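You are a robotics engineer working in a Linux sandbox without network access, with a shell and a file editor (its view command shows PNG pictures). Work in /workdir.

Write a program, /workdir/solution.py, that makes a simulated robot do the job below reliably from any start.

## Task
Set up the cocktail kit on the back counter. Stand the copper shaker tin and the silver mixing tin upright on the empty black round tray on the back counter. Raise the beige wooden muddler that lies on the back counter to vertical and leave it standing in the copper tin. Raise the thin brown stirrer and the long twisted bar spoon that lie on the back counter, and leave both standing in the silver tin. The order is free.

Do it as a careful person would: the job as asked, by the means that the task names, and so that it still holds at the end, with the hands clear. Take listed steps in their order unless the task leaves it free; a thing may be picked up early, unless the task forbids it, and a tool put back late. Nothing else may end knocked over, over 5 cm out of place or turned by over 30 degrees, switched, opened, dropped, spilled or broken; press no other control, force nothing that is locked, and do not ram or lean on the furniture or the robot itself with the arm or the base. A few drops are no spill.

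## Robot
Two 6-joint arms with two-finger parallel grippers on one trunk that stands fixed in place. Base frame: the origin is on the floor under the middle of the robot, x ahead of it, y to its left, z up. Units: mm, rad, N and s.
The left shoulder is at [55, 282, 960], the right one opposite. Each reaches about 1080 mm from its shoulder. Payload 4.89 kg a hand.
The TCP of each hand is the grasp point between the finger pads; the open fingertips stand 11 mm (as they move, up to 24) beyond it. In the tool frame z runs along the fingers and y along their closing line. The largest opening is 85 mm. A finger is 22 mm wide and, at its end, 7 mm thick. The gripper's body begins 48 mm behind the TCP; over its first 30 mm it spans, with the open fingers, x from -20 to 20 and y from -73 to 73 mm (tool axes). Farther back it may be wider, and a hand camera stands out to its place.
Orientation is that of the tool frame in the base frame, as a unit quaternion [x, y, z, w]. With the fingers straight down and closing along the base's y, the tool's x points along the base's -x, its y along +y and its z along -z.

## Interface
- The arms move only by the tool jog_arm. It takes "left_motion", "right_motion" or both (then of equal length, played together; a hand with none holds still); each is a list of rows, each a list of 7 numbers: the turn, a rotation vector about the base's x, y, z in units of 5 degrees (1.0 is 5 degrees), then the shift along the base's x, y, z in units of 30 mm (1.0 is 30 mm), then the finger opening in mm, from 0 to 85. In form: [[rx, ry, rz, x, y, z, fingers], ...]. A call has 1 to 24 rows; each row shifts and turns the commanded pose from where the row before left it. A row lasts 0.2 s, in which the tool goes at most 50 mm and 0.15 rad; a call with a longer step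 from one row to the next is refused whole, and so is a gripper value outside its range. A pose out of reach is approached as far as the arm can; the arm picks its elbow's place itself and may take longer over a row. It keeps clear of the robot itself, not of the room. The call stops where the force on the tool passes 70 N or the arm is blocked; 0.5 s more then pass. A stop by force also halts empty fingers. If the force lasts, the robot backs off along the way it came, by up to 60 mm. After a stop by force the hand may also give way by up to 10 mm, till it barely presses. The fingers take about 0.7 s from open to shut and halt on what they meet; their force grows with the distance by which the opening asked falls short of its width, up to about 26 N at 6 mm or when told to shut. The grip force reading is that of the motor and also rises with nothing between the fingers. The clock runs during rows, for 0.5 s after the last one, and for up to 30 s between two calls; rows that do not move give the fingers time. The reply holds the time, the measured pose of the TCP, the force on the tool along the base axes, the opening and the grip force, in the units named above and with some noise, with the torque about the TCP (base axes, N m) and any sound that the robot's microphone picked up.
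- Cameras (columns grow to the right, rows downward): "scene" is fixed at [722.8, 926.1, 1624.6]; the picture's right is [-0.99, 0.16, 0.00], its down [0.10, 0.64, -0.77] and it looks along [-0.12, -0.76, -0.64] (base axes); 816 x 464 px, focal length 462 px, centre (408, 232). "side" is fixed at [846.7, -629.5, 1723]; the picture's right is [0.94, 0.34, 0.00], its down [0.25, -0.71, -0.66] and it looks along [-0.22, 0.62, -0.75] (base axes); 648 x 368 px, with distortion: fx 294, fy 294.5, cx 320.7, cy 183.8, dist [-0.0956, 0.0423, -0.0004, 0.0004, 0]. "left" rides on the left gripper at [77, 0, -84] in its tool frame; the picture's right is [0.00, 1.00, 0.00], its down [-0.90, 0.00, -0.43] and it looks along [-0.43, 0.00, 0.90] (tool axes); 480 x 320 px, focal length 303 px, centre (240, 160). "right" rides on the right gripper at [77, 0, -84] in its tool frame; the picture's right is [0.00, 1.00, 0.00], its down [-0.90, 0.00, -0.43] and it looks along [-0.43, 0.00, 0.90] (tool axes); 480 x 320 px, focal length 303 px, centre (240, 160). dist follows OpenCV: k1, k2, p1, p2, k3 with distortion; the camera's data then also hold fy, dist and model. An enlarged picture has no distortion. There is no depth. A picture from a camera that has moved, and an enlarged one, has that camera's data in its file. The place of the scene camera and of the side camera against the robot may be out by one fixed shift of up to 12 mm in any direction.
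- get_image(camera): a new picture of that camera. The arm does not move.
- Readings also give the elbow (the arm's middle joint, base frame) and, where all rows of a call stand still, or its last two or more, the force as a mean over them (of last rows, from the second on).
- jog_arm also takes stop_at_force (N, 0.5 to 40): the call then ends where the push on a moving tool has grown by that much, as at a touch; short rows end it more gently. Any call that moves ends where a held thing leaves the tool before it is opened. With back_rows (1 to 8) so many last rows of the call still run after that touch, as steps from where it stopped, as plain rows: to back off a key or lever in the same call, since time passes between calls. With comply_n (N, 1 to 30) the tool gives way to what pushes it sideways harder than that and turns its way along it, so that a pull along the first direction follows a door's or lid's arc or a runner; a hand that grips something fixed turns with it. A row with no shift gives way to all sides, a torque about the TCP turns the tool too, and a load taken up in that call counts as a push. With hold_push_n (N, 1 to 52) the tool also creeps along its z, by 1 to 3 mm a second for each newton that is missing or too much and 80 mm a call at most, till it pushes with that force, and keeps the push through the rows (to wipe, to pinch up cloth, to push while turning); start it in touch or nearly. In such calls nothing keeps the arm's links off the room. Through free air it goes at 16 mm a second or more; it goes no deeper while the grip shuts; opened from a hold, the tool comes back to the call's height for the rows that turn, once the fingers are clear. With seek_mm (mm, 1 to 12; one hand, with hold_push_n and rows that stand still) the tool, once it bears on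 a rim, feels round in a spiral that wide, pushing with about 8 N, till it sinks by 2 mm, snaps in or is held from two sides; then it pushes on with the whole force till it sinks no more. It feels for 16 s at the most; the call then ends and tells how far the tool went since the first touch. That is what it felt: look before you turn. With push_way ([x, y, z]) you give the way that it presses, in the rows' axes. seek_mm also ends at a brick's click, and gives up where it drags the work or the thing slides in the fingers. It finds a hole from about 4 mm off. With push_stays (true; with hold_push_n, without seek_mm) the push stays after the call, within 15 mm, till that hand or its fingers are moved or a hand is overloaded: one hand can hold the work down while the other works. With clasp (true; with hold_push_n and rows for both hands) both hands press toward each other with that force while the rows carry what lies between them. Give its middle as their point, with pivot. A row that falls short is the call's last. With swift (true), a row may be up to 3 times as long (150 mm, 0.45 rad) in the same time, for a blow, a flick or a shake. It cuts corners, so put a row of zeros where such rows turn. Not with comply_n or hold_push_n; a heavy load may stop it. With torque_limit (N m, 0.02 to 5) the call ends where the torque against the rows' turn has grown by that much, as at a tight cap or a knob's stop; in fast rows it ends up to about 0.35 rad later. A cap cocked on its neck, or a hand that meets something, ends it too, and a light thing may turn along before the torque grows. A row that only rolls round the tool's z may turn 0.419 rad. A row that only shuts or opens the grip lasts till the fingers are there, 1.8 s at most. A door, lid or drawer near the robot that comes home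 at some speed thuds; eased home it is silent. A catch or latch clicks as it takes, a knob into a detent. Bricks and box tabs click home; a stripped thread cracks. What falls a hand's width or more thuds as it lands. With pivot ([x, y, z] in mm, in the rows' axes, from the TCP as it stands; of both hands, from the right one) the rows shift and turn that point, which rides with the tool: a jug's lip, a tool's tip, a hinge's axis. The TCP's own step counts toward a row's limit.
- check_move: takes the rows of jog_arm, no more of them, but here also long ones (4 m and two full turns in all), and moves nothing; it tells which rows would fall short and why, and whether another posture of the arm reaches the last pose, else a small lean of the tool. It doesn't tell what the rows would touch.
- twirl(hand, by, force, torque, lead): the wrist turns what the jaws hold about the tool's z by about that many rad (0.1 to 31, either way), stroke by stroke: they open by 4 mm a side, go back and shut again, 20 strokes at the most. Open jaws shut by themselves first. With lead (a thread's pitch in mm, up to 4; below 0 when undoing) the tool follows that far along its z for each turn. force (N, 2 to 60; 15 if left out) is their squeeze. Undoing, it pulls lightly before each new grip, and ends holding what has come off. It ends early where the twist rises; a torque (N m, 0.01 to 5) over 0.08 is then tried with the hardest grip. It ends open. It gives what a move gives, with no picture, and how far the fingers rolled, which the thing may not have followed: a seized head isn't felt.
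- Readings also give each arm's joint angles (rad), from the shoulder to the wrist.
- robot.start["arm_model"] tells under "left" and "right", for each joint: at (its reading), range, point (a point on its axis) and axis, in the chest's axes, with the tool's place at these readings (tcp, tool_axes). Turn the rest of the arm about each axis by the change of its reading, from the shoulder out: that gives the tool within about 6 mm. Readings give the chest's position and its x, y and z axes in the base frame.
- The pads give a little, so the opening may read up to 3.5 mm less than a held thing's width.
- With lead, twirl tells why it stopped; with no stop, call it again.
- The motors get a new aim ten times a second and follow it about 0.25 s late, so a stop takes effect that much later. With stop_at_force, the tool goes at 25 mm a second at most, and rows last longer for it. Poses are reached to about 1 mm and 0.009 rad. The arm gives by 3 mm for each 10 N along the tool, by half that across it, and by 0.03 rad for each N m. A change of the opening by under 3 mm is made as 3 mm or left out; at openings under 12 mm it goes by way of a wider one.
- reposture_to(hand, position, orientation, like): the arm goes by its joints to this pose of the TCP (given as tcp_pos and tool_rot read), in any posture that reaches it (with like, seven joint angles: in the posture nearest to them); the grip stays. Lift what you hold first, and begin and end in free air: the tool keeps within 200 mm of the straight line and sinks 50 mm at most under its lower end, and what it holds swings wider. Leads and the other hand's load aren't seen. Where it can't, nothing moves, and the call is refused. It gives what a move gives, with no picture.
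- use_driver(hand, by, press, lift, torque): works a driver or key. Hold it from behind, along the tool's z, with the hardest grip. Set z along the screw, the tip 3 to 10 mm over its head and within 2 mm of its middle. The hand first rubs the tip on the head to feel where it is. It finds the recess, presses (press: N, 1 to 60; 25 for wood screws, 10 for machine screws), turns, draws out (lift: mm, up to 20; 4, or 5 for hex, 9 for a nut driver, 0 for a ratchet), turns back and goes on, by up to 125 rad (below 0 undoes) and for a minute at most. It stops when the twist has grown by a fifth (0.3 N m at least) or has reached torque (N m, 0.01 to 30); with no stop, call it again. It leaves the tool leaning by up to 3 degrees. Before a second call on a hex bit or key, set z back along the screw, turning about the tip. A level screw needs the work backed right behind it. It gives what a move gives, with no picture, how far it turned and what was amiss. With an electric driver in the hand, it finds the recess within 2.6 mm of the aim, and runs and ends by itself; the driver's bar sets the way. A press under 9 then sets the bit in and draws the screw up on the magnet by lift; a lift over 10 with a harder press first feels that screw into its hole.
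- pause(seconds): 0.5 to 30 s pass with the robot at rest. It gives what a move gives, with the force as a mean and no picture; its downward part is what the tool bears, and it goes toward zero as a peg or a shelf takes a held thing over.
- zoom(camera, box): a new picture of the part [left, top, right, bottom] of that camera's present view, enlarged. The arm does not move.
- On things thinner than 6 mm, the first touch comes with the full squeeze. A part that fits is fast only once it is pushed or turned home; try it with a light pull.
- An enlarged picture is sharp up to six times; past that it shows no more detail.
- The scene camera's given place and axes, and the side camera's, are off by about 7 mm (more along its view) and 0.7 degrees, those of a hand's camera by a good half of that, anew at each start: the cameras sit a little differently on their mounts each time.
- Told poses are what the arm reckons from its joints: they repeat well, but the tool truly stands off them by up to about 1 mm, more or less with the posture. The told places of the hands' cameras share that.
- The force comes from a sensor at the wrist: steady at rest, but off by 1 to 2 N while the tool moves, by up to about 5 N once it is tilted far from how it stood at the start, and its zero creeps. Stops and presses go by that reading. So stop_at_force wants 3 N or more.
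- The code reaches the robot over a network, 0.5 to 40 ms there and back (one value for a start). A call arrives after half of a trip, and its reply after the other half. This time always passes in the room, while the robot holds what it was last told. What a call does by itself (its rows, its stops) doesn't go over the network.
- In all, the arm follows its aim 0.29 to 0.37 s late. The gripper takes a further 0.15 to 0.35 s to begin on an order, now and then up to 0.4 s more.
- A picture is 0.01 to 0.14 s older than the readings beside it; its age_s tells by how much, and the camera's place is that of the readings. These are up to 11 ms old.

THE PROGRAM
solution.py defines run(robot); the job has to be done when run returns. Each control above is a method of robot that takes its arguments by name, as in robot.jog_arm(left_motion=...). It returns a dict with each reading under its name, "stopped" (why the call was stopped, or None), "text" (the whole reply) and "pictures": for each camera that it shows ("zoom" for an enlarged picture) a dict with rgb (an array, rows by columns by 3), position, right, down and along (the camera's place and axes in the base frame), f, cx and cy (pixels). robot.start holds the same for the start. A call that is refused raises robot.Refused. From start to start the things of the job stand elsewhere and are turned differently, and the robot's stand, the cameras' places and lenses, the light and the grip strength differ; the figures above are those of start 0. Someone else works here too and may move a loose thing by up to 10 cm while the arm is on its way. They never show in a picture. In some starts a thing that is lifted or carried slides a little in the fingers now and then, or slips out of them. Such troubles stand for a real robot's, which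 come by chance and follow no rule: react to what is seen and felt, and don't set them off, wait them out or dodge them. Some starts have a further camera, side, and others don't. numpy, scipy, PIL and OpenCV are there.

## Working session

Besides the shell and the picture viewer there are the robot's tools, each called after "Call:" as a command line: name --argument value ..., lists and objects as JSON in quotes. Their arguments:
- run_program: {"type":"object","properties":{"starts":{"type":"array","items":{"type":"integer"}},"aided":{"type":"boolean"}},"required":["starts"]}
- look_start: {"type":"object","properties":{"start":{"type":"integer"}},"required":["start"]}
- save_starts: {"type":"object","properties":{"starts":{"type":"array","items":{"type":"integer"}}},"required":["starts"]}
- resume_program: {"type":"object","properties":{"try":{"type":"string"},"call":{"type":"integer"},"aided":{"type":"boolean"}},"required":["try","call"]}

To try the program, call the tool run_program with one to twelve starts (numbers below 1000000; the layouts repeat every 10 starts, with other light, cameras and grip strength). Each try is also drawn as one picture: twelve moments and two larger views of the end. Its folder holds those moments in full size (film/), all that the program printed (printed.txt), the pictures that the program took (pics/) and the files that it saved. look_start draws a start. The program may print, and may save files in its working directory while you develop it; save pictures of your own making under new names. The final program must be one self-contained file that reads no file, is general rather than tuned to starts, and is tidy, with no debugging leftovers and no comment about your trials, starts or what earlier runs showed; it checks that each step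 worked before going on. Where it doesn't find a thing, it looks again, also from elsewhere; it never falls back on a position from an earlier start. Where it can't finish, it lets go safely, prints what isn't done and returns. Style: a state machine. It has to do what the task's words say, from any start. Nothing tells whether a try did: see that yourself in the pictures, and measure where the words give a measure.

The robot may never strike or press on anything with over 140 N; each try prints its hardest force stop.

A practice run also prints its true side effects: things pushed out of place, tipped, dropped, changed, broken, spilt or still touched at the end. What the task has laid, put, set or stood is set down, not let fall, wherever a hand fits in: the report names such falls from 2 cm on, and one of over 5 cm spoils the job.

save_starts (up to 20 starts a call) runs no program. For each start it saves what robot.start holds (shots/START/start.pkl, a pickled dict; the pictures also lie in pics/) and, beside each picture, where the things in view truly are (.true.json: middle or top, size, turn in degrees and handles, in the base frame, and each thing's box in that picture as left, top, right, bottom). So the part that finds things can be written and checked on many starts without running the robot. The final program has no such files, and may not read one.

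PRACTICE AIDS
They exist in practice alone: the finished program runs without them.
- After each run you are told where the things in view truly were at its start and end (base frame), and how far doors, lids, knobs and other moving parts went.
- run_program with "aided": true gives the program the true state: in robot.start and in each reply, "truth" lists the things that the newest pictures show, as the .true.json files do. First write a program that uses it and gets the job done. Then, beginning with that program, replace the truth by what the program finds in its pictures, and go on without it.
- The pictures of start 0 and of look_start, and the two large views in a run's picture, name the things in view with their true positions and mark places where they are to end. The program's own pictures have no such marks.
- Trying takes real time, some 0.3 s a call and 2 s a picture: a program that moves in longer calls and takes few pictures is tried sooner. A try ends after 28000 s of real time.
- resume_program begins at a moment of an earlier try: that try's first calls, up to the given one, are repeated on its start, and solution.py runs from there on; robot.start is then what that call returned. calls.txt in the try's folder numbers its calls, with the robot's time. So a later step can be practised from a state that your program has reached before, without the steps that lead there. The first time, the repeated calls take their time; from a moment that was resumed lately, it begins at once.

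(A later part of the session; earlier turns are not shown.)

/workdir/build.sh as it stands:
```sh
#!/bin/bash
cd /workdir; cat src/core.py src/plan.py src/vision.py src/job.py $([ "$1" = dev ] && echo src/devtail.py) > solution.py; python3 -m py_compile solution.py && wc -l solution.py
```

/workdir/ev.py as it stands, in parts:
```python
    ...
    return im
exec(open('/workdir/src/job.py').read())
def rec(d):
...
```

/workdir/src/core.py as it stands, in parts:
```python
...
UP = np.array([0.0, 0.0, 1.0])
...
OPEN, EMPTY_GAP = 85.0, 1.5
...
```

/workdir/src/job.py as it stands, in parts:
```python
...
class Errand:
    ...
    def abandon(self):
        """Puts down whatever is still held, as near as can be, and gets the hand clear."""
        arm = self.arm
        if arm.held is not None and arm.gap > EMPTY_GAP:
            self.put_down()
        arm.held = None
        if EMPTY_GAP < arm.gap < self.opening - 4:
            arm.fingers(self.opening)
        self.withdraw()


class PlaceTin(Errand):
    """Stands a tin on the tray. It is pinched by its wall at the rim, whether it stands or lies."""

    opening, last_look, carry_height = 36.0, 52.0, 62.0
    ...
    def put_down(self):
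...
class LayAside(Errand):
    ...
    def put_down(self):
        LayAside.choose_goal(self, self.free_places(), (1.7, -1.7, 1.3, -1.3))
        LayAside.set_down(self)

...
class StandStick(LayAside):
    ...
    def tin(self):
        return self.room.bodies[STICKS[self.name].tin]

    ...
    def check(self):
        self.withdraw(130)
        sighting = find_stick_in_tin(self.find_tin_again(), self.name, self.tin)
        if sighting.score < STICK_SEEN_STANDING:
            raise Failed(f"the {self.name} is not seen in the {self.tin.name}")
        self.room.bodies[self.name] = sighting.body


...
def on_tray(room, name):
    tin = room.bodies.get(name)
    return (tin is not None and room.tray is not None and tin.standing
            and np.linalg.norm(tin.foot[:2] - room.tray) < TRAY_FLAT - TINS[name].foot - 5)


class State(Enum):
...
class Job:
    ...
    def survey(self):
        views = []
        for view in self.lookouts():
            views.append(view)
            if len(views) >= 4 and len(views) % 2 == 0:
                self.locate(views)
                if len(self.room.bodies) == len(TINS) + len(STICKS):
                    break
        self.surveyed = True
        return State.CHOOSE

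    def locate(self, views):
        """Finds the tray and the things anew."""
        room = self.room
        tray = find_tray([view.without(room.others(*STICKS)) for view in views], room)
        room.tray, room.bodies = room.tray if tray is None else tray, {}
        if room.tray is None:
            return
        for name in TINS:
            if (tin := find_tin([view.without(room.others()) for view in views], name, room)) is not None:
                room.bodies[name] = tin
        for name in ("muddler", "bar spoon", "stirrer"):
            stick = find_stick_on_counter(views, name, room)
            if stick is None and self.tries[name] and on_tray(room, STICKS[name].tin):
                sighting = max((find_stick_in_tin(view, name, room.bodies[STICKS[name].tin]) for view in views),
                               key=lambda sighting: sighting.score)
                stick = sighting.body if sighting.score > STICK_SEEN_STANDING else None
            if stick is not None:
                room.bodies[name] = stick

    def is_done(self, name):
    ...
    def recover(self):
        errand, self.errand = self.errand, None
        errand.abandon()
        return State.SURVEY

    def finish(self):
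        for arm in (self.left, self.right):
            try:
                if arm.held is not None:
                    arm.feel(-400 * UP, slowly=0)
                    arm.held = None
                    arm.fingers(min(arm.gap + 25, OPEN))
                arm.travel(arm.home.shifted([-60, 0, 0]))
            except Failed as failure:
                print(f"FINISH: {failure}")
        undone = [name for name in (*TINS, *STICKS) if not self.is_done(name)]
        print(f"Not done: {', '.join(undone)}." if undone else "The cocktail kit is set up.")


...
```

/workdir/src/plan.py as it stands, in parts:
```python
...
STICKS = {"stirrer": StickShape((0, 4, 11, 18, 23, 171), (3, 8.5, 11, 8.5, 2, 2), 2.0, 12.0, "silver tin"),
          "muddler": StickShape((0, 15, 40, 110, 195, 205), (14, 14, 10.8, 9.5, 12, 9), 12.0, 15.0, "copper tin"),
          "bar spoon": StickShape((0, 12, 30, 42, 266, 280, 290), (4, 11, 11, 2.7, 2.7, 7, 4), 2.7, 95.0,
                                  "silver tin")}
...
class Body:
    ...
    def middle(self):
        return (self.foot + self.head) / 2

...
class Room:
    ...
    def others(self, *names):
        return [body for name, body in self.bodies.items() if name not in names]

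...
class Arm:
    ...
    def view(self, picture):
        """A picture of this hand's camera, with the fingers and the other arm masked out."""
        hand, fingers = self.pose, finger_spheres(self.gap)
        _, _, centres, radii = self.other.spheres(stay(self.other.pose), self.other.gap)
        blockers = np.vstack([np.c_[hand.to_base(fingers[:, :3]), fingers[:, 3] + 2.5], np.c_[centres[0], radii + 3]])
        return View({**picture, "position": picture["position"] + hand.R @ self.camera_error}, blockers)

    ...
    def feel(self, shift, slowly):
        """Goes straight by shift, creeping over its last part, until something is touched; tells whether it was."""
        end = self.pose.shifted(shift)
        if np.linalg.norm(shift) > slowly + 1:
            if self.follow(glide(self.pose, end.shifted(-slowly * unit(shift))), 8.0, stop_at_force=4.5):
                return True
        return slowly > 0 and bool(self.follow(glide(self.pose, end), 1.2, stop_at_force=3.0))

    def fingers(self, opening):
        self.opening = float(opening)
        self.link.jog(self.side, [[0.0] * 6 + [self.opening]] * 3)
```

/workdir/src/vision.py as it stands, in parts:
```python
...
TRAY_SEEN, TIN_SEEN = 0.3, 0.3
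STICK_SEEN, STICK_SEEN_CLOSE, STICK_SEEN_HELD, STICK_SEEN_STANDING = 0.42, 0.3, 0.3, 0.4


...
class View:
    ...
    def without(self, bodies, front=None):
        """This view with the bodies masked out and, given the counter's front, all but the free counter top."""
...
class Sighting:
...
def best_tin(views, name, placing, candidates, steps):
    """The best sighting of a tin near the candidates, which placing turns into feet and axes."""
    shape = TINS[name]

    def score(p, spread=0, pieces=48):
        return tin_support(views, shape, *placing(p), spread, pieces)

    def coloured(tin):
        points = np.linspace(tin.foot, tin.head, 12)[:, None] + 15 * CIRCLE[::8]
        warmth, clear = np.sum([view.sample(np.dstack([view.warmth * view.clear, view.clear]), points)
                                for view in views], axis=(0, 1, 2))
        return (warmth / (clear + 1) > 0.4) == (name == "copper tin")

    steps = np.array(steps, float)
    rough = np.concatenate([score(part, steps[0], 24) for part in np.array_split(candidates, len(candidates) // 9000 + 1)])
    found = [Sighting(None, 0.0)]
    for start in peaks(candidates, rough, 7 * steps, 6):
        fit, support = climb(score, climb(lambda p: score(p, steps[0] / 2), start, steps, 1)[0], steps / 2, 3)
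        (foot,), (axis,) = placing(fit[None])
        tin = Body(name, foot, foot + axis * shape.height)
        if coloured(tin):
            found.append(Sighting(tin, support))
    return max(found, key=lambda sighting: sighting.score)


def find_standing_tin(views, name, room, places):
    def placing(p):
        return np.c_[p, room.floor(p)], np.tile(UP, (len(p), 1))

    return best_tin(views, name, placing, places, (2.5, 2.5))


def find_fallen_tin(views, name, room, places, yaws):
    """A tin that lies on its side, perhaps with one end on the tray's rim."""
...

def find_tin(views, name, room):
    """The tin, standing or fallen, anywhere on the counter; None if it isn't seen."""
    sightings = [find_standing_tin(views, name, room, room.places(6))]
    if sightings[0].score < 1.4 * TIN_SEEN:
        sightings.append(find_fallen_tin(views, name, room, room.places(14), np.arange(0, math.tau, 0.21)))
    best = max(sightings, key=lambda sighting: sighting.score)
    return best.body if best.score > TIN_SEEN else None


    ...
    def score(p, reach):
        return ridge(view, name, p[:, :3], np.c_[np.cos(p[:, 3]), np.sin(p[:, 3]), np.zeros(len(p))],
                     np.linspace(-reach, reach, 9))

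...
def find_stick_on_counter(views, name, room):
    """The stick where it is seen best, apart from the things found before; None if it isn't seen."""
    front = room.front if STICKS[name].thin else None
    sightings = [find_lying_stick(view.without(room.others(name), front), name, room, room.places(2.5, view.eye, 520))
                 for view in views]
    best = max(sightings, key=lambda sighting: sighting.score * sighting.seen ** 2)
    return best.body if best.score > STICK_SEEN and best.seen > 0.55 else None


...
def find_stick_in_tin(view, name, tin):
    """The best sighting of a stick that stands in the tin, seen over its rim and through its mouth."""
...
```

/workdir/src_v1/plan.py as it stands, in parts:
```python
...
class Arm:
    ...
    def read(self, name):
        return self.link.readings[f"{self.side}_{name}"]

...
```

```bash
cd /workdir; cat runs/008_start11/log.txt | cut -c1-170
```

```text
== ORIENT None
  pic 0 left
  pic 1 right
      find_front 497.0
== SURVEY None
  2.4 r 7  [476.9, -259.8, 1239.7] F [0.7, 0.7, 0.0] gap 85.2   
  4.2 l 6  [476.5, 460.7, 1240.4] F [-0.2, -0.5, 0.2] gap 85.2   
  pic 2 left
  pic 3 right
  6.9 l 10  [477.9, 169.5, 1240.0] F [-0.4, -0.3, 0.3] gap 85.2   
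  pic 4 left
  9.5 l 10  [476.5, 460.1, 1240.1] F [-0.3, -0.7, 0.0] gap 85.2   
  11.7 r 8  [476.1, -19.7, 1239.3] F [0.7, 0.0, 0.6] gap 85.2   
  pic 5 right
      find_tray [ 631.  -349.5]
      find_standing_tin 0.67/1.0 cop [567, 71, 900]->[567, 71, 1069] 0.6s
      find_standing_tin 0.50/1.0 sil [704, 16, 900]->[704, 16, 1049] 0.6s
      find_lying_stick 0.83/1.0 mud [573, 165, 912]->[584, 370, 912] 0.2s
      find_lying_stick 0.00/1.0 mud [500, -213, 912]->[472, -417, 912] 0.2s
      find_lying_stick 0.82/1.0 mud [570, 168, 912]->[581, 372, 912] 0.5s
      find_lying_stick 0.73/0.8 mud [574, 167, 912]->[591, 371, 912] 0.5s
      find_stick_on_counter mud [573, 165, 912]->[584, 370, 912]
      find_lying_stick 0.61/1.0 bar [658, 110, 903]->[655, 400, 903] 0.8s
      find_lying_stick 0.00/0.5 bar [679, 130, 903]->[462, -63, 903] 0.9s
      find_lying_stick 0.58/1.0 bar [656, 108, 903]->[651, 398, 903] 0.9s
      find_lying_stick 0.75/0.5 bar [659, 78, 903]->[661, 368, 903] 0.9s
      find_stick_on_counter bar [658, 110, 903]->[655, 400, 903]
      find_lying_stick 0.77/1.0 sti [723, 410, 902]->[708, 240, 902] 0.5s
      find_lying_stick 0.19/0.6 sti [790, -448, 902]->[848, -287, 902] 0.3s
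      find_lying_stick 0.84/1.0 sti [720, 408, 902]->[705, 238, 902] 0.4s
      find_lying_stick 0.82/1.0 sti [731, 405, 902]->[712, 235, 902] 0.3s
      find_stick_on_counter sti [720, 408, 902]->[705, 238, 902]
== CHOOSE None
== APPROACH ('PlaceTin', 'copper tin', 'right')
  18.4 r 7  [550.3, 117.1, 1149.3] F [1.8, 0.2, 1.3] gap 85.2   
  pic 6 right
      find_standing_tin 0.56/1.0 cop [567, 71, 900]->[567, 71, 1069] 0.1s
      find_again cop [567, 71, 900]->[567, 71, 1069]
  20.1 r 2  [550.9, 113.5, 1110.0] F [1.8, 0.5, 0.7] gap 36.8   
  pic 7 right
      find_standing_tin 0.54/1.0 cop [567, 70, 900]->[567, 70, 1069] 0.1s
      find_again cop [567, 70, 900]->[567, 70, 1069]
== GRASP ('PlaceTin', 'copper tin', 'right')
  22.9 r 7 feel [552.6, 109.6, 1058.2] F [2.2, 0.4, 1.4] gap 36.8   
  24.7 r 3  [552.7, 109.4, 1058.4] F [2.3, -0.4, 1.4] gap 7.2   
== CARRY ('PlaceTin', 'copper tin', 'right')
  26.9 r 8  [552.7, 109.5, 1120.4] F [2.4, 0.2, -1.9] gap 7.2   
  pic 8 right
      find_held_tin 0.50/1.0 cop [567, 74, 962]->[567, 73, 1131] 0.4s
  33.1 r 22  [572.5, -365.1, 1120.3] F [2.4, 0.2, -1.0] gap 6.0   
  pic 9 right
      find_held_tin 0.59/1.0 cop [605, -397, 962]->[586, -403, 1130] 0.4s
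      find_tray [ 633.25 -349.75]
== SET_DOWN ('PlaceTin', 'copper tin', 'right')
  35.2 r 5  [571.2, -365.0, 1120.4] F [1.3, 0.4, -1.4] gap 6.0   
  37.6 r 6 feel [570.8, -364.6, 1076.6] F [1.6, 0.2, -1.1] gap 6.0   
  40.9 r 21 feel [570.6, -364.8, 1064.6] F [1.5, 0.8, 1.0] gap 6.0 stopped in row 14 (right hand): the force on the tool changed by as much as was asked; the  
  42.7 r 3  [570.6, -364.8, 1064.6] F [1.6, 0.6, 0.6] gap 36.0   
== CHECK ('PlaceTin', 'copper tin', 'right')
  45.1 r 9  [570.6, -364.6, 1155.0] F [1.6, 0.1, 0.3] gap 36.0   
  pic 10 right
      find_standing_tin 0.65/1.0 cop [587, -401, 905]->[587, -401, 1074] 0.2s
      find_again cop [587, -401, 905]->[587, -401, 1074]
== CHOOSE None
== APPROACH ('PlaceTin', 'silver tin', 'right')
  48.8 r 14  [687.9, 61.6, 1128.5] F [1.2, -0.4, 0.6] gap 84.8   
  pic 11 right
      find_standing_tin 0.59/1.0 sil [703, 17, 900]->[703, 17, 1049] 0.1s
      find_again sil [703, 17, 900]->[703, 17, 1049]
  50.5 r 2  [687.9, 59.3, 1090.3] F [1.2, 0.3, 0.4] gap 36.0   
  pic 12 right
      find_standing_tin 0.57/1.0 sil [703, 16, 900]->[703, 16, 1049] 0.1s
      find_again sil [703, 16, 900]->[703, 16, 1049]
== GRASP ('PlaceTin', 'silver tin', 'right')
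  53.3 r 7 feel [688.5, 57.0, 1038.9] F [1.1, 0.5, 1.1] gap 36.0   
  55.1 r 3  [688.6, 56.8, 1039.0] F [1.7, -0.3, 1.7] gap 6.8   
== CARRY ('PlaceTin', 'silver tin', 'right')
  57.3 r 8  [689.1, 57.0, 1100.4] F [1.3, 0.7, -1.7] gap 6.8   
  pic 13 right
      find_held_tin 0.50/1.0 sil [703, 19, 960]->[704, 19, 1109] 0.4s
  61.4 r 15  [660.5, -259.5, 1101.3] F [1.8, 0.6, -1.6] gap 6.8   
  pic 14 right
      find_held_tin 0.44/1.0 sil [677, -298, 961]->[675, -298, 1110] 0.4s
      find_tray [ 630.25 -349.75]
== SET_DOWN ('PlaceTin', 'silver tin', 'right')
  64.2 r 6 feel [660.8, -258.9, 1058.4] F [1.3, 0.2, -1.5] gap 6.8   
  67.0 r 21 feel [660.5, -258.7, 1047.9] F [1.2, 0.2, -1.3] gap 6.4 stopped in row 11 (right hand): the force on the tool changed by as much as was asked; the  
  68.6 r 3  [660.5, -258.7, 1047.9] F [1.4, 0.2, 0.9] gap 36.0   
== CHECK ('PlaceTin', 'silver tin', 'right')
  71.0 r 9  [660.6, -258.7, 1138.3] F [1.1, 0.0, 0.0] gap 36.0   
  pic 15 right
      find_standing_tin 0.52/1.0 sil [686, -292, 905]->[686, -292, 1054] 0.1s
      find_again sil [686, -292, 905]->[686, -292, 1054]
== CHOOSE None
== APPROACH ('StandStick', 'stirrer', 'left')
  74.1 r 12  [657.6, -459.1, 1307.6] F [-0.3, 1.3, 1.4] gap 36.0   
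  77.7 l 15  [706.1, 249.2, 1013.7] F [0.3, 0.2, 0.4] gap 85.2   
  pic 16 left
      find_again sti [727, 409, 902]->[713, 239, 902]
  79.3 l 5  [714.0, 251.0, 963.7] F [0.1, 0.2, 0.0] gap 25.6   
  pic 17 left
      find_again sti [727, 409, 902]->[713, 239, 902]
== GRASP ('StandStick', 'stirrer', 'left')
  81.3 l 5 feel [714.4, 251.1, 930.8] F [0.4, -0.1, 0.5] gap 25.6   
  83.7 l 9 feel [713.3, 251.5, 923.4] F [0.7, -0.2, 0.7] gap 25.6 stopped in row 9 (left hand): the force on the tool changed by as much as was asked; the c  
  85.3 l 3  [713.1, 251.4, 923.7] F [0.1, -0.3, 1.4] gap 18.0   
  86.5 l 3  [713.1, 251.4, 923.8] F [0.3, 0.0, 0.8] gap 14.0   
  87.7 l 3  [713.1, 251.5, 923.8] F [0.4, -0.1, 0.4] gap 9.6   
  89.5 l 3  [713.1, 251.4, 923.7] F [0.5, 0.0, 0.3] gap 5.2   
  91.1 l 3  [713.1, 251.5, 923.7] F [0.7, -0.1, 0.5] gap 4.0   
== CARRY ('StandStick', 'stirrer', 'left')
  92.7 l 5  [713.0, 251.4, 963.8] F [0.5, 0.2, -0.4] gap 4.0   
  96.9 l 18  [656.0, -67.2, 1266.9] F [-1.0, -0.9, 0.9] gap 4.0   
  99.5 l 10  [688.2, -293.6, 1270.6] F [-1.1, -0.9, 1.0] gap 4.0   
  pic 18 right
      find_standing_tin 0.54/1.0 sil [686, -289, 905]->[686, -289, 1054] 0.1s
      find_again sil [686, -289, 905]->[686, -289, 1054]
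      find_held_stick 0.83/1.0 sti [668, -283, 1112]->[708, -305, 1277] 0.0s
== SET_DOWN ('StandStick', 'stirrer', 'left')
  100.5 l 1  [689.6, -290.7, 1271.0] F [-1.4, -1.1, 0.9] gap 4.0   
  108.2 l 22 feel [689.0, -290.6, 1096.8] F [-1.0, -0.8, 1.4] gap 4.0   
  111.4 l 13 feel [689.1, -290.7, 1081.7] F [-1.1, -0.8, 1.3] gap 4.0   
  114.6 l 13 feel [689.2, -290.5, 1065.5] F [-1.1, -1.3, 0.7] gap 4.0   
  116.4 l 3  [689.2, -290.5, 1065.5] F [-1.0, -1.1, 0.7] gap 26.0   
== CHECK ('StandStick', 'stirrer', 'left')
  119.2 l 11  [579.4, -230.4, 1100.5] F [-1.0, -1.1, 0.6] gap 26.0   
  pic 19 right
      find_standing_tin 0.53/1.0 sil [684, -293, 905]->[684, -293, 1054] 0.1s
      find_again sil [684, -293, 905]->[684, -293, 1054]
      find_stick_in_tin 0.83/1.0 sti [687, -257, 908]->[725, -310, 1066] 0.2s
== CHOOSE None
== APPROACH ('StandStick', 'muddler', 'left')
  121.2 r 6  [557.6, -567.8, 1328.7] F [-0.1, 1.0, 1.2] gap 36.0   
  125.9 l 20  [582.9, 354.3, 1010.6] F [0.4, -0.5, 0.2] gap 85.2   
  pic 20 left
      find_again mud [574, 164, 912]->[587, 369, 912]
  126.9 l 2  [586.3, 354.0, 961.4] F [0.5, 0.4, 0.3] gap 50.4   
  pic 21 left
      find_again mud [576, 166, 912]->[588, 371, 912]
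== GRASP ('StandStick', 'muddler', 'left')
  128.9 l 5 feel [586.6, 354.2, 927.3] F [0.5, -0.1, 0.6] gap 50.4   
  131.1 l 8 feel [586.0, 353.4, 920.7] F [0.3, 0.0, 0.5] gap 50.4 stopped in row 8 (left hand): the force on the tool changed by as much as was asked; the c  
  131.8 l 1  [586.0, 353.2, 923.5] F [0.6, 0.0, -0.4] gap 50.4   
  133.7 l 3  [586.0, 353.2, 923.8] F [0.6, 0.0, 0.7] gap 22.4   
== CARRY ('StandStick', 'muddler', 'left')
  135.3 l 5  [585.8, 353.6, 963.9] F [0.7, -0.3, -1.0] gap 22.4   
  141.5 l 24  [626.3, -50.7, 1318.3] F [-0.8, -1.1, -0.8] gap 22.4   
  144.9 l 14  [576.1, -395.1, 1320.9] F [-1.1, -0.8, 0.0] gap 22.4   
  pic 22 right
      find_standing_tin 0.58/1.0 cop [586, -398, 905]->[586, -398, 1074] 0.1s
      find_again cop [586, -398, 905]->[586, -398, 1074]
      find_held_stick 0.70/1.0 mud [582, -398, 1131]->[586, -400, 1336] 0.0s
== SET_DOWN ('StandStick', 'muddler', 'left')
  145.9 l 1  [576.8, -391.8, 1322.0] F [-1.0, -1.3, -0.2] gap 22.4   
  150.5 l 13 feel [577.2, -392.4, 1220.3] F [-1.1, -1.6, 0.5] gap 22.4   
  154.8 l 12 feel [576.4, -392.3, 1126.6] F [-0.9, -1.2, -0.2] gap 22.4   
  158.0 l 13 feel [577.2, -392.6, 1110.7] F [-0.9, -1.1, 0.2] gap 22.4   
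  161.0 l 12 feel [576.8, -392.5, 1096.9] F [-0.9, -1.1, 0.1] gap 22.4   
  162.8 l 3  [576.8, -392.5, 1096.9] F [-0.8, -1.1, 0.7] gap 50.0   
== CHECK ('StandStick', 'muddler', 'left')
  165.6 l 11  [464.4, -331.3, 1115.7] F [-0.6, -1.4, 0.1] gap 50.0   
  pic 23 right
      find_standing_tin 0.54/1.0 cop [585, -398, 905]->[585, -398, 1074] 0.1s
      find_again cop [585, -398, 905]->[585, -398, 1074]
      find_stick_in_tin 0.76/1.0 mud [589, -367, 908]->[583, -416, 1107] 0.3s
== CHOOSE None
== APPROACH ('StandStick', 'bar spoon', 'left')
  169.4 r 7  [655.4, -459.6, 1307.8] F [0.1, 0.8, 1.5] gap 36.0   
  174.4 l 22  [655.5, 305.1, 1014.0] F [0.2, -0.1, 0.2] gap 84.8   
  pic 24 left
      find_again bar [663, 101, 903]->[658, 391, 903]
  176.6 l 5  [660.5, 295.8, 963.2] F [0.3, -0.1, 0.1] gap 27.2   
  pic 25 left
      find_again bar [664, 100, 903]->[658, 390, 903]
== GRASP ('StandStick', 'bar spoon', 'left')
  178.6 l 5 feel [659.7, 296.2, 930.8] F [0.0, 0.0, 0.5] gap 27.2   
  180.8 l 9 feel [659.9, 296.1, 923.4] F [0.5, 0.2, 1.0] gap 27.2 stopped in row 9 (left hand): the force on the tool changed by as much as was asked; the c  
  182.4 l 3  [659.9, 296.1, 923.8] F [0.3, 0.0, 1.9] gap 18.0   
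  184.1 l 3  [659.8, 296.1, 923.9] F [0.5, 0.0, 1.0] gap 14.0   
  185.4 l 3  [659.7, 296.1, 923.9] F [-0.1, 0.0, 3.2] gap 10.4   
  187.4 l 3  [659.8, 296.0, 923.8] F [-0.4, -0.1, 3.1] gap 6.4   
  189.1 l 3  [659.8, 296.0, 923.8] F [0.5, 0.0, 0.2] gap 4.0   
== CARRY ('StandStick', 'bar spoon', 'left')
  190.7 l 5  [659.7, 296.2, 963.7] F [0.4, -0.4, -0.7] gap 4.0   
  195.9 l 23  [642.4, -58.9, 1304.4] F [-1.3, -0.9, -0.1] gap 4.0   
  198.6 l 10  [680.4, -290.8, 1308.1] F [-0.9, -0.7, 0.1] gap 4.0   
  pic 26 right
      find_standing_tin 0.53/1.0 sil [686, -290, 905]->[686, -290, 1054] 0.1s
      find_again sil [686, -290, 905]->[686, -290, 1054]
      find_held_stick 0.89/1.0 bar [670, -285, 1113]->[712, -308, 1399] 0.0s
== SET_DOWN ('StandStick', 'bar spoon', 'left')
  199.6 l 1  [683.0, -288.0, 1306.6] F [-1.2, -1.6, 0.4] gap 4.0   
  207.2 l 22 feel [683.5, -288.0, 1133.0] F [-1.1, -1.2, 0.5] gap 4.0   
  211.7 l 19 feel [683.6, -287.8, 1109.7] F [-1.2, -1.1, 0.8] gap 4.0   
  214.6 l 19 feel [683.3, -288.1, 1100.1] F [-1.3, -1.3, 1.7] gap 4.0 stopped in row 12 (left hand): the force on the tool changed by as much as was asked; the   
  216.2 l 3  [683.3, -288.1, 1100.1] F [-1.4, -1.2, 1.1] gap 26.8   
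== CHECK ('StandStick', 'bar spoon', 'left')
  219.0 l 11  [571.3, -226.9, 1119.8] F [-0.7, -1.3, 0.5] gap 26.8   
  pic 27 right
      find_standing_tin 0.52/1.0 sil [684, -292, 905]->[684, -292, 1054] 0.1s
      find_again sil [684, -292, 905]->[684, -292, 1054]
      find_stick_in_tin 0.84/1.0 bar [686, -261, 908]->[750, -353, 1175] 0.4s
== CHOOSE None
== SURVEY None
  222.8 r 14  [476.2, -259.9, 1239.8] F [1.5, 0.5, 0.4] gap 85.2   
  227.5 l 20  [477.3, 460.8, 1240.3] F [0.1, -0.9, 0.4] gap 84.8   
  pic 28 left
  pic 29 right
  230.1 l 10  [477.4, 170.2, 1240.5] F [0.1, -0.3, 0.4] gap 84.8   
  pic 30 left
  232.8 l 10  [476.4, 459.6, 1239.4] F [0.4, -1.1, 0.5] gap 84.8   
  235.2 r 9  [477.1, -19.3, 1239.8] F [0.7, 0.2, 0.2] gap 85.2   
  pic 31 right
      find_tray [ 632.5  -349.75]
      find_standing_tin 0.58/1.0 cop [585, -402, 905]->[585, -402, 1074] 0.6s
      find_standing_tin 0.62/1.0 sil [684, -293, 905]->[684, -293, 1054] 0.6s
      find_lying_stick 0.00/1.0 mud [1123, 617, 912]->[923, 662, 912] 0.2s
      find_lying_stick 0.02/0.3 mud [524, -428, 917]->[697, -539, 917] 0.2s
      find_lying_stick 0.03/1.0 mud [810, 491, 912]->[958, 632, 912] 0.2s
      find_lying_stick 0.07/0.5 mud [692, -220, 917]->[835, -367, 917] 0.2s
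      find_stick_on_counter None
      find_stick_in_tin 0.00/1.0 mud [555, -432, 908]->[626, -397, 1097] 0.2s
      find_stick_in_tin 0.82/1.0 mud [612, -417, 908]->[571, -390, 1107] 0.2s
      find_stick_in_tin 0.00/1.0 mud [555, -432, 908]->[626, -397, 1097] 0.2s
      find_stick_in_tin 0.00/1.0 mud [555, -432, 908]->[626, -397, 1097] 0.2s
      find_lying_stick 0.00/0.1 bar [1066, 597, 903]->[796, 708, 903] 0.3s
      find_lying_stick 0.05/0.4 bar [675, -654, 903]->[814, -400, 903] 0.3s
      find_lying_stick 0.14/0.4 bar [723, -213, 903]->[443, -133, 903] 0.3s
      find_lying_stick 0.10/0.4 bar [369, -398, 903]->[579, -198, 903] 0.3s
      find_stick_on_counter None
      find_stick_in_tin 0.00/1.0 bar [654, -323, 908]->[780, -270, 1164] 0.3s
      find_stick_in_tin 0.88/1.0 bar [720, -297, 908]->[649, -312, 1189] 0.3s
      find_stick_in_tin 0.00/1.0 bar [654, -323, 908]->[780, -270, 1164] 0.3s
      find_stick_in_tin 0.82/1.0 bar [705, -322, 908]->[611, -216, 1161] 0.3s
      find_lying_stick 0.00/0.0 sti [854, 469, 902]->[824, 300, 902] 0.2s
      find_lying_stick 0.25/0.4 sti [811, -380, 902]->[767, -545, 902] 0.2s
      find_lying_stick 0.00/0.0 sti [505, -151, 902]->[666, -209, 902] 0.2s
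      find_lying_stick 0.03/1.0 sti [576, -192, 902]->[747, -189, 902] 0.2s
      find_stick_on_counter None
      find_stick_in_tin 0.00/1.0 sti [654, -323, 908]->[729, -292, 1059] 0.2s
      find_stick_in_tin 0.58/1.0 sti [685, -266, 908]->[671, -269, 1078] 0.2s
      find_stick_in_tin 0.00/1.0 sti [654, -323, 908]->[729, -292, 1059] 0.2s
      find_stick_in_tin 0.69/1.0 sti [706, -322, 908]->[717, -317, 1079] 0.2s
== CHOOSE None
== FINISH None
  243.2 l 2  [417.6, 460.1, 1240.1] F [0.4, -0.7, 0.4] gap 84.8   
  245.6 r 9  [416.9, -260.0, 1239.5] F [1.0, 0.3, 0.0] gap 85.2   
```

View /workdir/runs/008_start11/film.png

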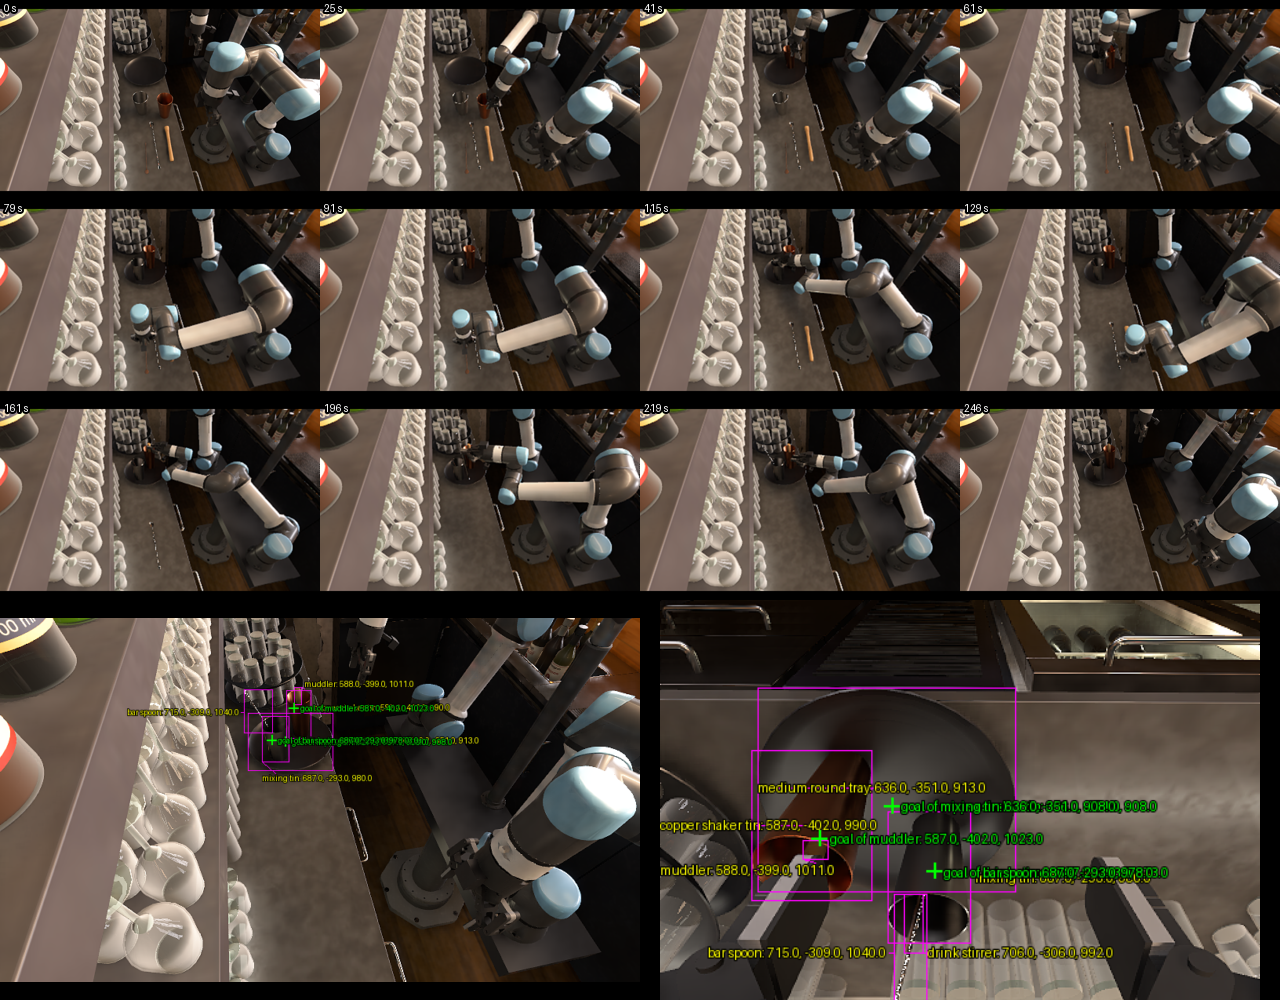

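```bash
cd /workdir; cat runs/008_start11/printed.txt; ls runs/008_start11/film; cat dev.py | head -60; grep -h "FAILED" runs/008_*/log.txt | sort | uniq -c
```

```text
The cocktail kit is set up.
00_0s.png
01_25s.png
02_41s.png
03_61s.png
04_79s.png
05_91s.png
06_115s.png
07_129s.png
08_161s.png
09_196s.png
10_219s.png
11_246s.png
import pickle,json,glob,numpy as np,cv2
def load(s): return pickle.load(open(f'/workdir/shots/{s}/start.pkl','rb'))
def truth(s):
    T={}
    for f in glob.glob(f'/workdir/shots/{s}/pics/*.true.json'):
        for t in json.load(open(f))['things']: T[t['name']]=t
    return T
def proj(c,P):
    d=np.asarray(P,float)-np.asarray(c['position'])
    z=d@np.asarray(c['along']); x=d@np.asarray(c['right'])/z; y=d@np.asarray(c['down'])/z
    if 'dist' in c:
        k1,k2,p1,p2,k3=c['dist']; r=x*x+y*y; s=1+k1*r+k2*r*r+k3*r**3
        x,y=x*s+2*p1*x*y+p2*(r+2*x*x), y*s+p1*(r+2*y*y)+2*p2*x*y
    return np.stack([c['cx']+c['f']*x,c['cy']+c.get('fy',c['f'])*y],-1)
def ray(c,u,v):
    return np.asarray(c['along'])+np.asarray(c['right'])*(u-c['cx'])/c['f']+np.asarray(c['down'])*(v-c['cy'])/c['f']
def onz(c,u,v,z):
    r=ray(c,u,v); p=np.asarray(c['position']); return p+r*(z-p[2])/r[2]
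def ortho(c,z,x0,x1,y0,y1,res=1.0):
    X,Y=np.meshgrid(np.arange(x0,x1,res),np.arange(y0,y1,res),indexing='ij')
    uv=proj(c,np.stack([X,Y,np.full_like(X,z)],-1)).astype(np.float32)-0.5
    return cv2.remap(c['rgb'],uv[...,0],uv[...,1],cv2.INTER_LINEAR)
def gam(im,g=0.6): return (255*(im/255.)**g).astype(np.uint8)
def save(n,im): cv2.imwrite(f'/workdir/v/{n}.png',im[...,::-1])
def loadpic(p):
    c=json.load(open(p[:-4]+'.json')); c['rgb']=cv2.imread(p)[...,::-1].copy(); return c
def plane(c,o,a,b,ar,br,res=1.0,grid=20,g=0.5):
    """image over the plane o+s*a+t*b ; columns s, rows t"""
    S,T=np.meshgrid(np.arange(*ar,res),np.arange(*br,res))
    P=np.asarray(o,float)+S[...,None]*np.asarray(a,float)+T[...,None]*np.asarray(b,float)
    uv=proj(c,P).astype(np.float32)-0.5
    im=gam(cv2.remap(c['rgb'],uv[...,0],uv[...,1],cv2.INTER_CUBIC),g)
    if grid:
        for s in range(int(np.ceil(ar[0]/grid))*grid,int(ar[1]),grid):
            u=int((s-ar[0])/res); im[::4,u]=(255,255,0); cv2.putText(im,str(s),(u-8,10),0,0.33,(0,255,255))
        for t in range(int(np.ceil(br[0]/grid))*grid,int(br[1]),grid):
            v=int((t-br[0])/res); im[v,::4]=(255,255,0); cv2.putText(im,str(t),(0,v-2),0,0.33,(0,255,255))
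    return im
def data(run): return pickle.load(open(f'/workdir/runs/{run}/data.pkl','rb'))
def mont(n,ims,cols,labels=None,sc=1.0):
    ims=[cv2.resize(i,None,fx=sc,fy=sc,interpolation=cv2.INTER_AREA) if sc!=1 else i.copy() for i in ims]
    H=max(i.shape[0] for i in ims);W=max(i.shape[1] for i in ims)
    M=np.zeros((H*((len(ims)+cols-1)//cols),W*cols,3),np.uint8)
    for k,i in enumerate(ims):
        if labels: cv2.putText(i,str(labels[k]),(3,12),0,0.42,(255,255,0))
        M[k//cols*H:k//cols*H+i.shape[0],k%cols*W:k%cols*W+i.shape[1]]=i
    save(n,M)
      2 FAILED the bar spoon has been moved
      3 FAILED the bar spoon slipped out of the fingers
      1 FAILED the copper tin has been moved
      1 FAILED the left arm did not get to [342. 484. 944.]: None
      1 FAILED the left arm has no room at [ 684.   44. 1304.]
      1 FAILED the muddler slipped out of the fingers
      1 FAILED the silver tin has been moved
      1 FAILED the silver tin is not seen where it should be
      3 FAILED there is no room to grip the silver tin
      1 FAILED there is no room to put the muddler into the copper tin
```

```bash
cd /workdir; cp -r src src_v2; python3 - <<'E'
import re
def sub(f,a,b):
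    s=open(f).read(); assert s.count(a)==1,(f,a,s.count(a)); open(f,'w').write(s.replace(a,b))
V='src/vision.py'; J='src/job.py'; P='src/plan.py'
sub(V,'''STICK_SEEN, STICK_SEEN_CLOSE, STICK_SEEN_HELD, STICK_SEEN_STANDING = 0.42, 0.3, 0.3, 0.4
''','''STICK_SEEN, STICK_SEEN_CLOSE, STICK_SEEN_HELD = 0.42, 0.3, 0.35
STICK_SEEN_STANDING = {"stirrer": 0.33, "muddler": 0.46, "bar spoon": 0.58}
''')
sub(V,'''        return (warmth / (clear + 1) > 0.4) == (name == "copper tin")
''','''        return warmth > 0.42 * clear if name == "copper tin" else warmth < 0.52 * clear
''')
sub(V,'''    rough = np.concatenate([score(part, steps[0], 24) for part in np.array_split(candidates, len(candidates) // 9000 + 1)])
''','''    batches = np.array_split(candidates, len(candidates) // 9000 + 1)
    rough = np.concatenate([score(batch, steps[0], 24) for batch in batches])
''')
sub(V,'''    """The tin, standing or fallen, anywhere on the counter; None if it isn't seen."""
    sightings = [find_standing_tin(views, name, room, room.places(6))]
    if sightings[0].score < 1.4 * TIN_SEEN:
        sightings.append(find_fallen_tin(views, name, room, room.places(14), np.arange(0, math.tau, 0.21)))
''','''    """The tin, standing or fallen, anywhere on the counter apart from the other one; None if it isn't seen."""
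    def vacant(places):
        for other in room.others(name):
            places = places[np.linalg.norm(places - other.middle[:2], axis=1) > 65]
        return places

    sightings = [find_standing_tin(views, name, room, vacant(room.places(6)))]
    if sightings[0].score < 1.4 * TIN_SEEN:
        sightings.append(find_fallen_tin(views, name, room, vacant(room.places(14)), np.arange(0, math.tau, 0.21)))
''')
sub(V,'''    """The stick where it is seen best, apart from the things found before; None if it isn't seen."""
''','''    """The best sighting of a lying stick in the views, apart from the things found before."""
''')
sub(V,'''    best = max(sightings, key=lambda sighting: sighting.score * sighting.seen ** 2)
    return best.body if best.score > STICK_SEEN and best.seen > 0.55 else None
''','''    return max([Sighting(None, 0.0)] + [sighting for sighting in sightings if sighting.seen > 0.55],
               key=lambda sighting: sighting.score * sighting.seen ** 2)
''')
s=open(V).read()
s+='''

def find_stick(views, name, room, tin=None):
    """The stick on the counter or, if it is seen better there, in the tin; None if it isn't seen."""
    lying = find_stick_on_counter(views, name, room)
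    margins = [(lying.score - STICK_SEEN, lying.body)]
    if tin is not None:
        standing = [find_stick_in_tin(view, name, tin) for view in views]
        margins += [(sighting.score - STICK_SEEN_STANDING[name], sighting.body) for sighting in standing]
    margin, stick = max(margins, key=lambda pair: pair[0])
    return stick if margin > 0 else None
'''
open(V,'w').write(s)

sub(J,'''    def locate(self, views):
        """Finds the tray and the things anew."""
''','''    def locate(self, views, thorough):
        """Finds the tray and the things anew; if thorough, a stick that was lost is also sought in its tin."""
''')
sub(J,'''                self.locate(views)
''','''                self.locate(views, thorough=len(views) == 8)
''')
sub(J,'''find_tin([view.without(room.others()) for view in views], name, room)''','''find_tin(views, name, room)''')
sub(J,'''            stick = find_stick_on_counter(views, name, room)
            if stick is None and self.tries[name] and on_tray(room, STICKS[name].tin):
                sighting = max((find_stick_in_tin(view, name, room.bodies[STICKS[name].tin]) for view in views),
                               key=lambda sighting: sighting.score)
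                stick = sighting.body if sighting.score > STICK_SEEN_STANDING else None
            if stick is not None:
                room.bodies[name] = stick
''','''            tin = STICKS[name].tin
            inside = on_tray(room, tin) and (name in self.set_down_well or thorough and self.tries[name])
            if (stick := find_stick(views, name, room, room.bodies[tin] if inside else None)) is not None:
                room.bodies[name] = stick
''')
sub(J,'''        if sighting.score < STICK_SEEN_STANDING:''','''        if sighting.score < STICK_SEEN_STANDING[self.name]:''')
sub(J,'''        errand.abandon()
        return State.SURVEY
''','''        for way_out in (errand.abandon, errand.let_go_here):
            try:
                way_out()
                break
            except Failed as failure:
                print(f"RECOVER: {failure}")
        return State.SURVEY
''')
sub(J,'''                if arm.held is not None:
                    arm.feel(-400 * UP, slowly=0)
                    arm.held = None
                    arm.fingers(min(arm.gap + 25, OPEN))
''','')
sub(J,'''            self.put_down()
        arm.held = None
        if EMPTY_GAP''','''            self.put_down()
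        self.let_go_here()

    def let_go_here(self):
        """Lowers whatever is still held until it rests on something, and gets the hand clear."""
        arm = self.arm
        holding, arm.held = arm.held is not None and arm.gap > EMPTY_GAP, None
        if holding:
            arm.feel(-400 * UP, slowly=0)
        if EMPTY_GAP''')
E
grep -n "def abandon" -A22 src/job.py
```

```text
75:    def abandon(self):
76-        """Puts down whatever is still held, as near as can be, and gets the hand clear."""
77-        arm = self.arm
78-        if arm.held is not None and arm.gap > EMPTY_GAP:
79-            self.put_down()
80-        self.let_go_here()
81-
82-    def let_go_here(self):
83-        """Lowers whatever is still held until it rests on something, and gets the hand clear."""
84-        arm = self.arm
85-        holding, arm.held = arm.held is not None and arm.gap > EMPTY_GAP, None
86-        if holding:
87-            arm.feel(-400 * UP, slowly=0)
88-        if EMPTY_GAP < arm.gap < self.opening - 4:
89-            arm.fingers(self.opening)
90-        self.withdraw()
91-
92-
93-class PlaceTin(Errand):
94-    """Stands a tin on the tray. It is pinched by its wall at the rim, whether it stands or lies."""
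95-
96-    opening, last_look, carry_height = 36.0, 52.0, 62.0
97-
```

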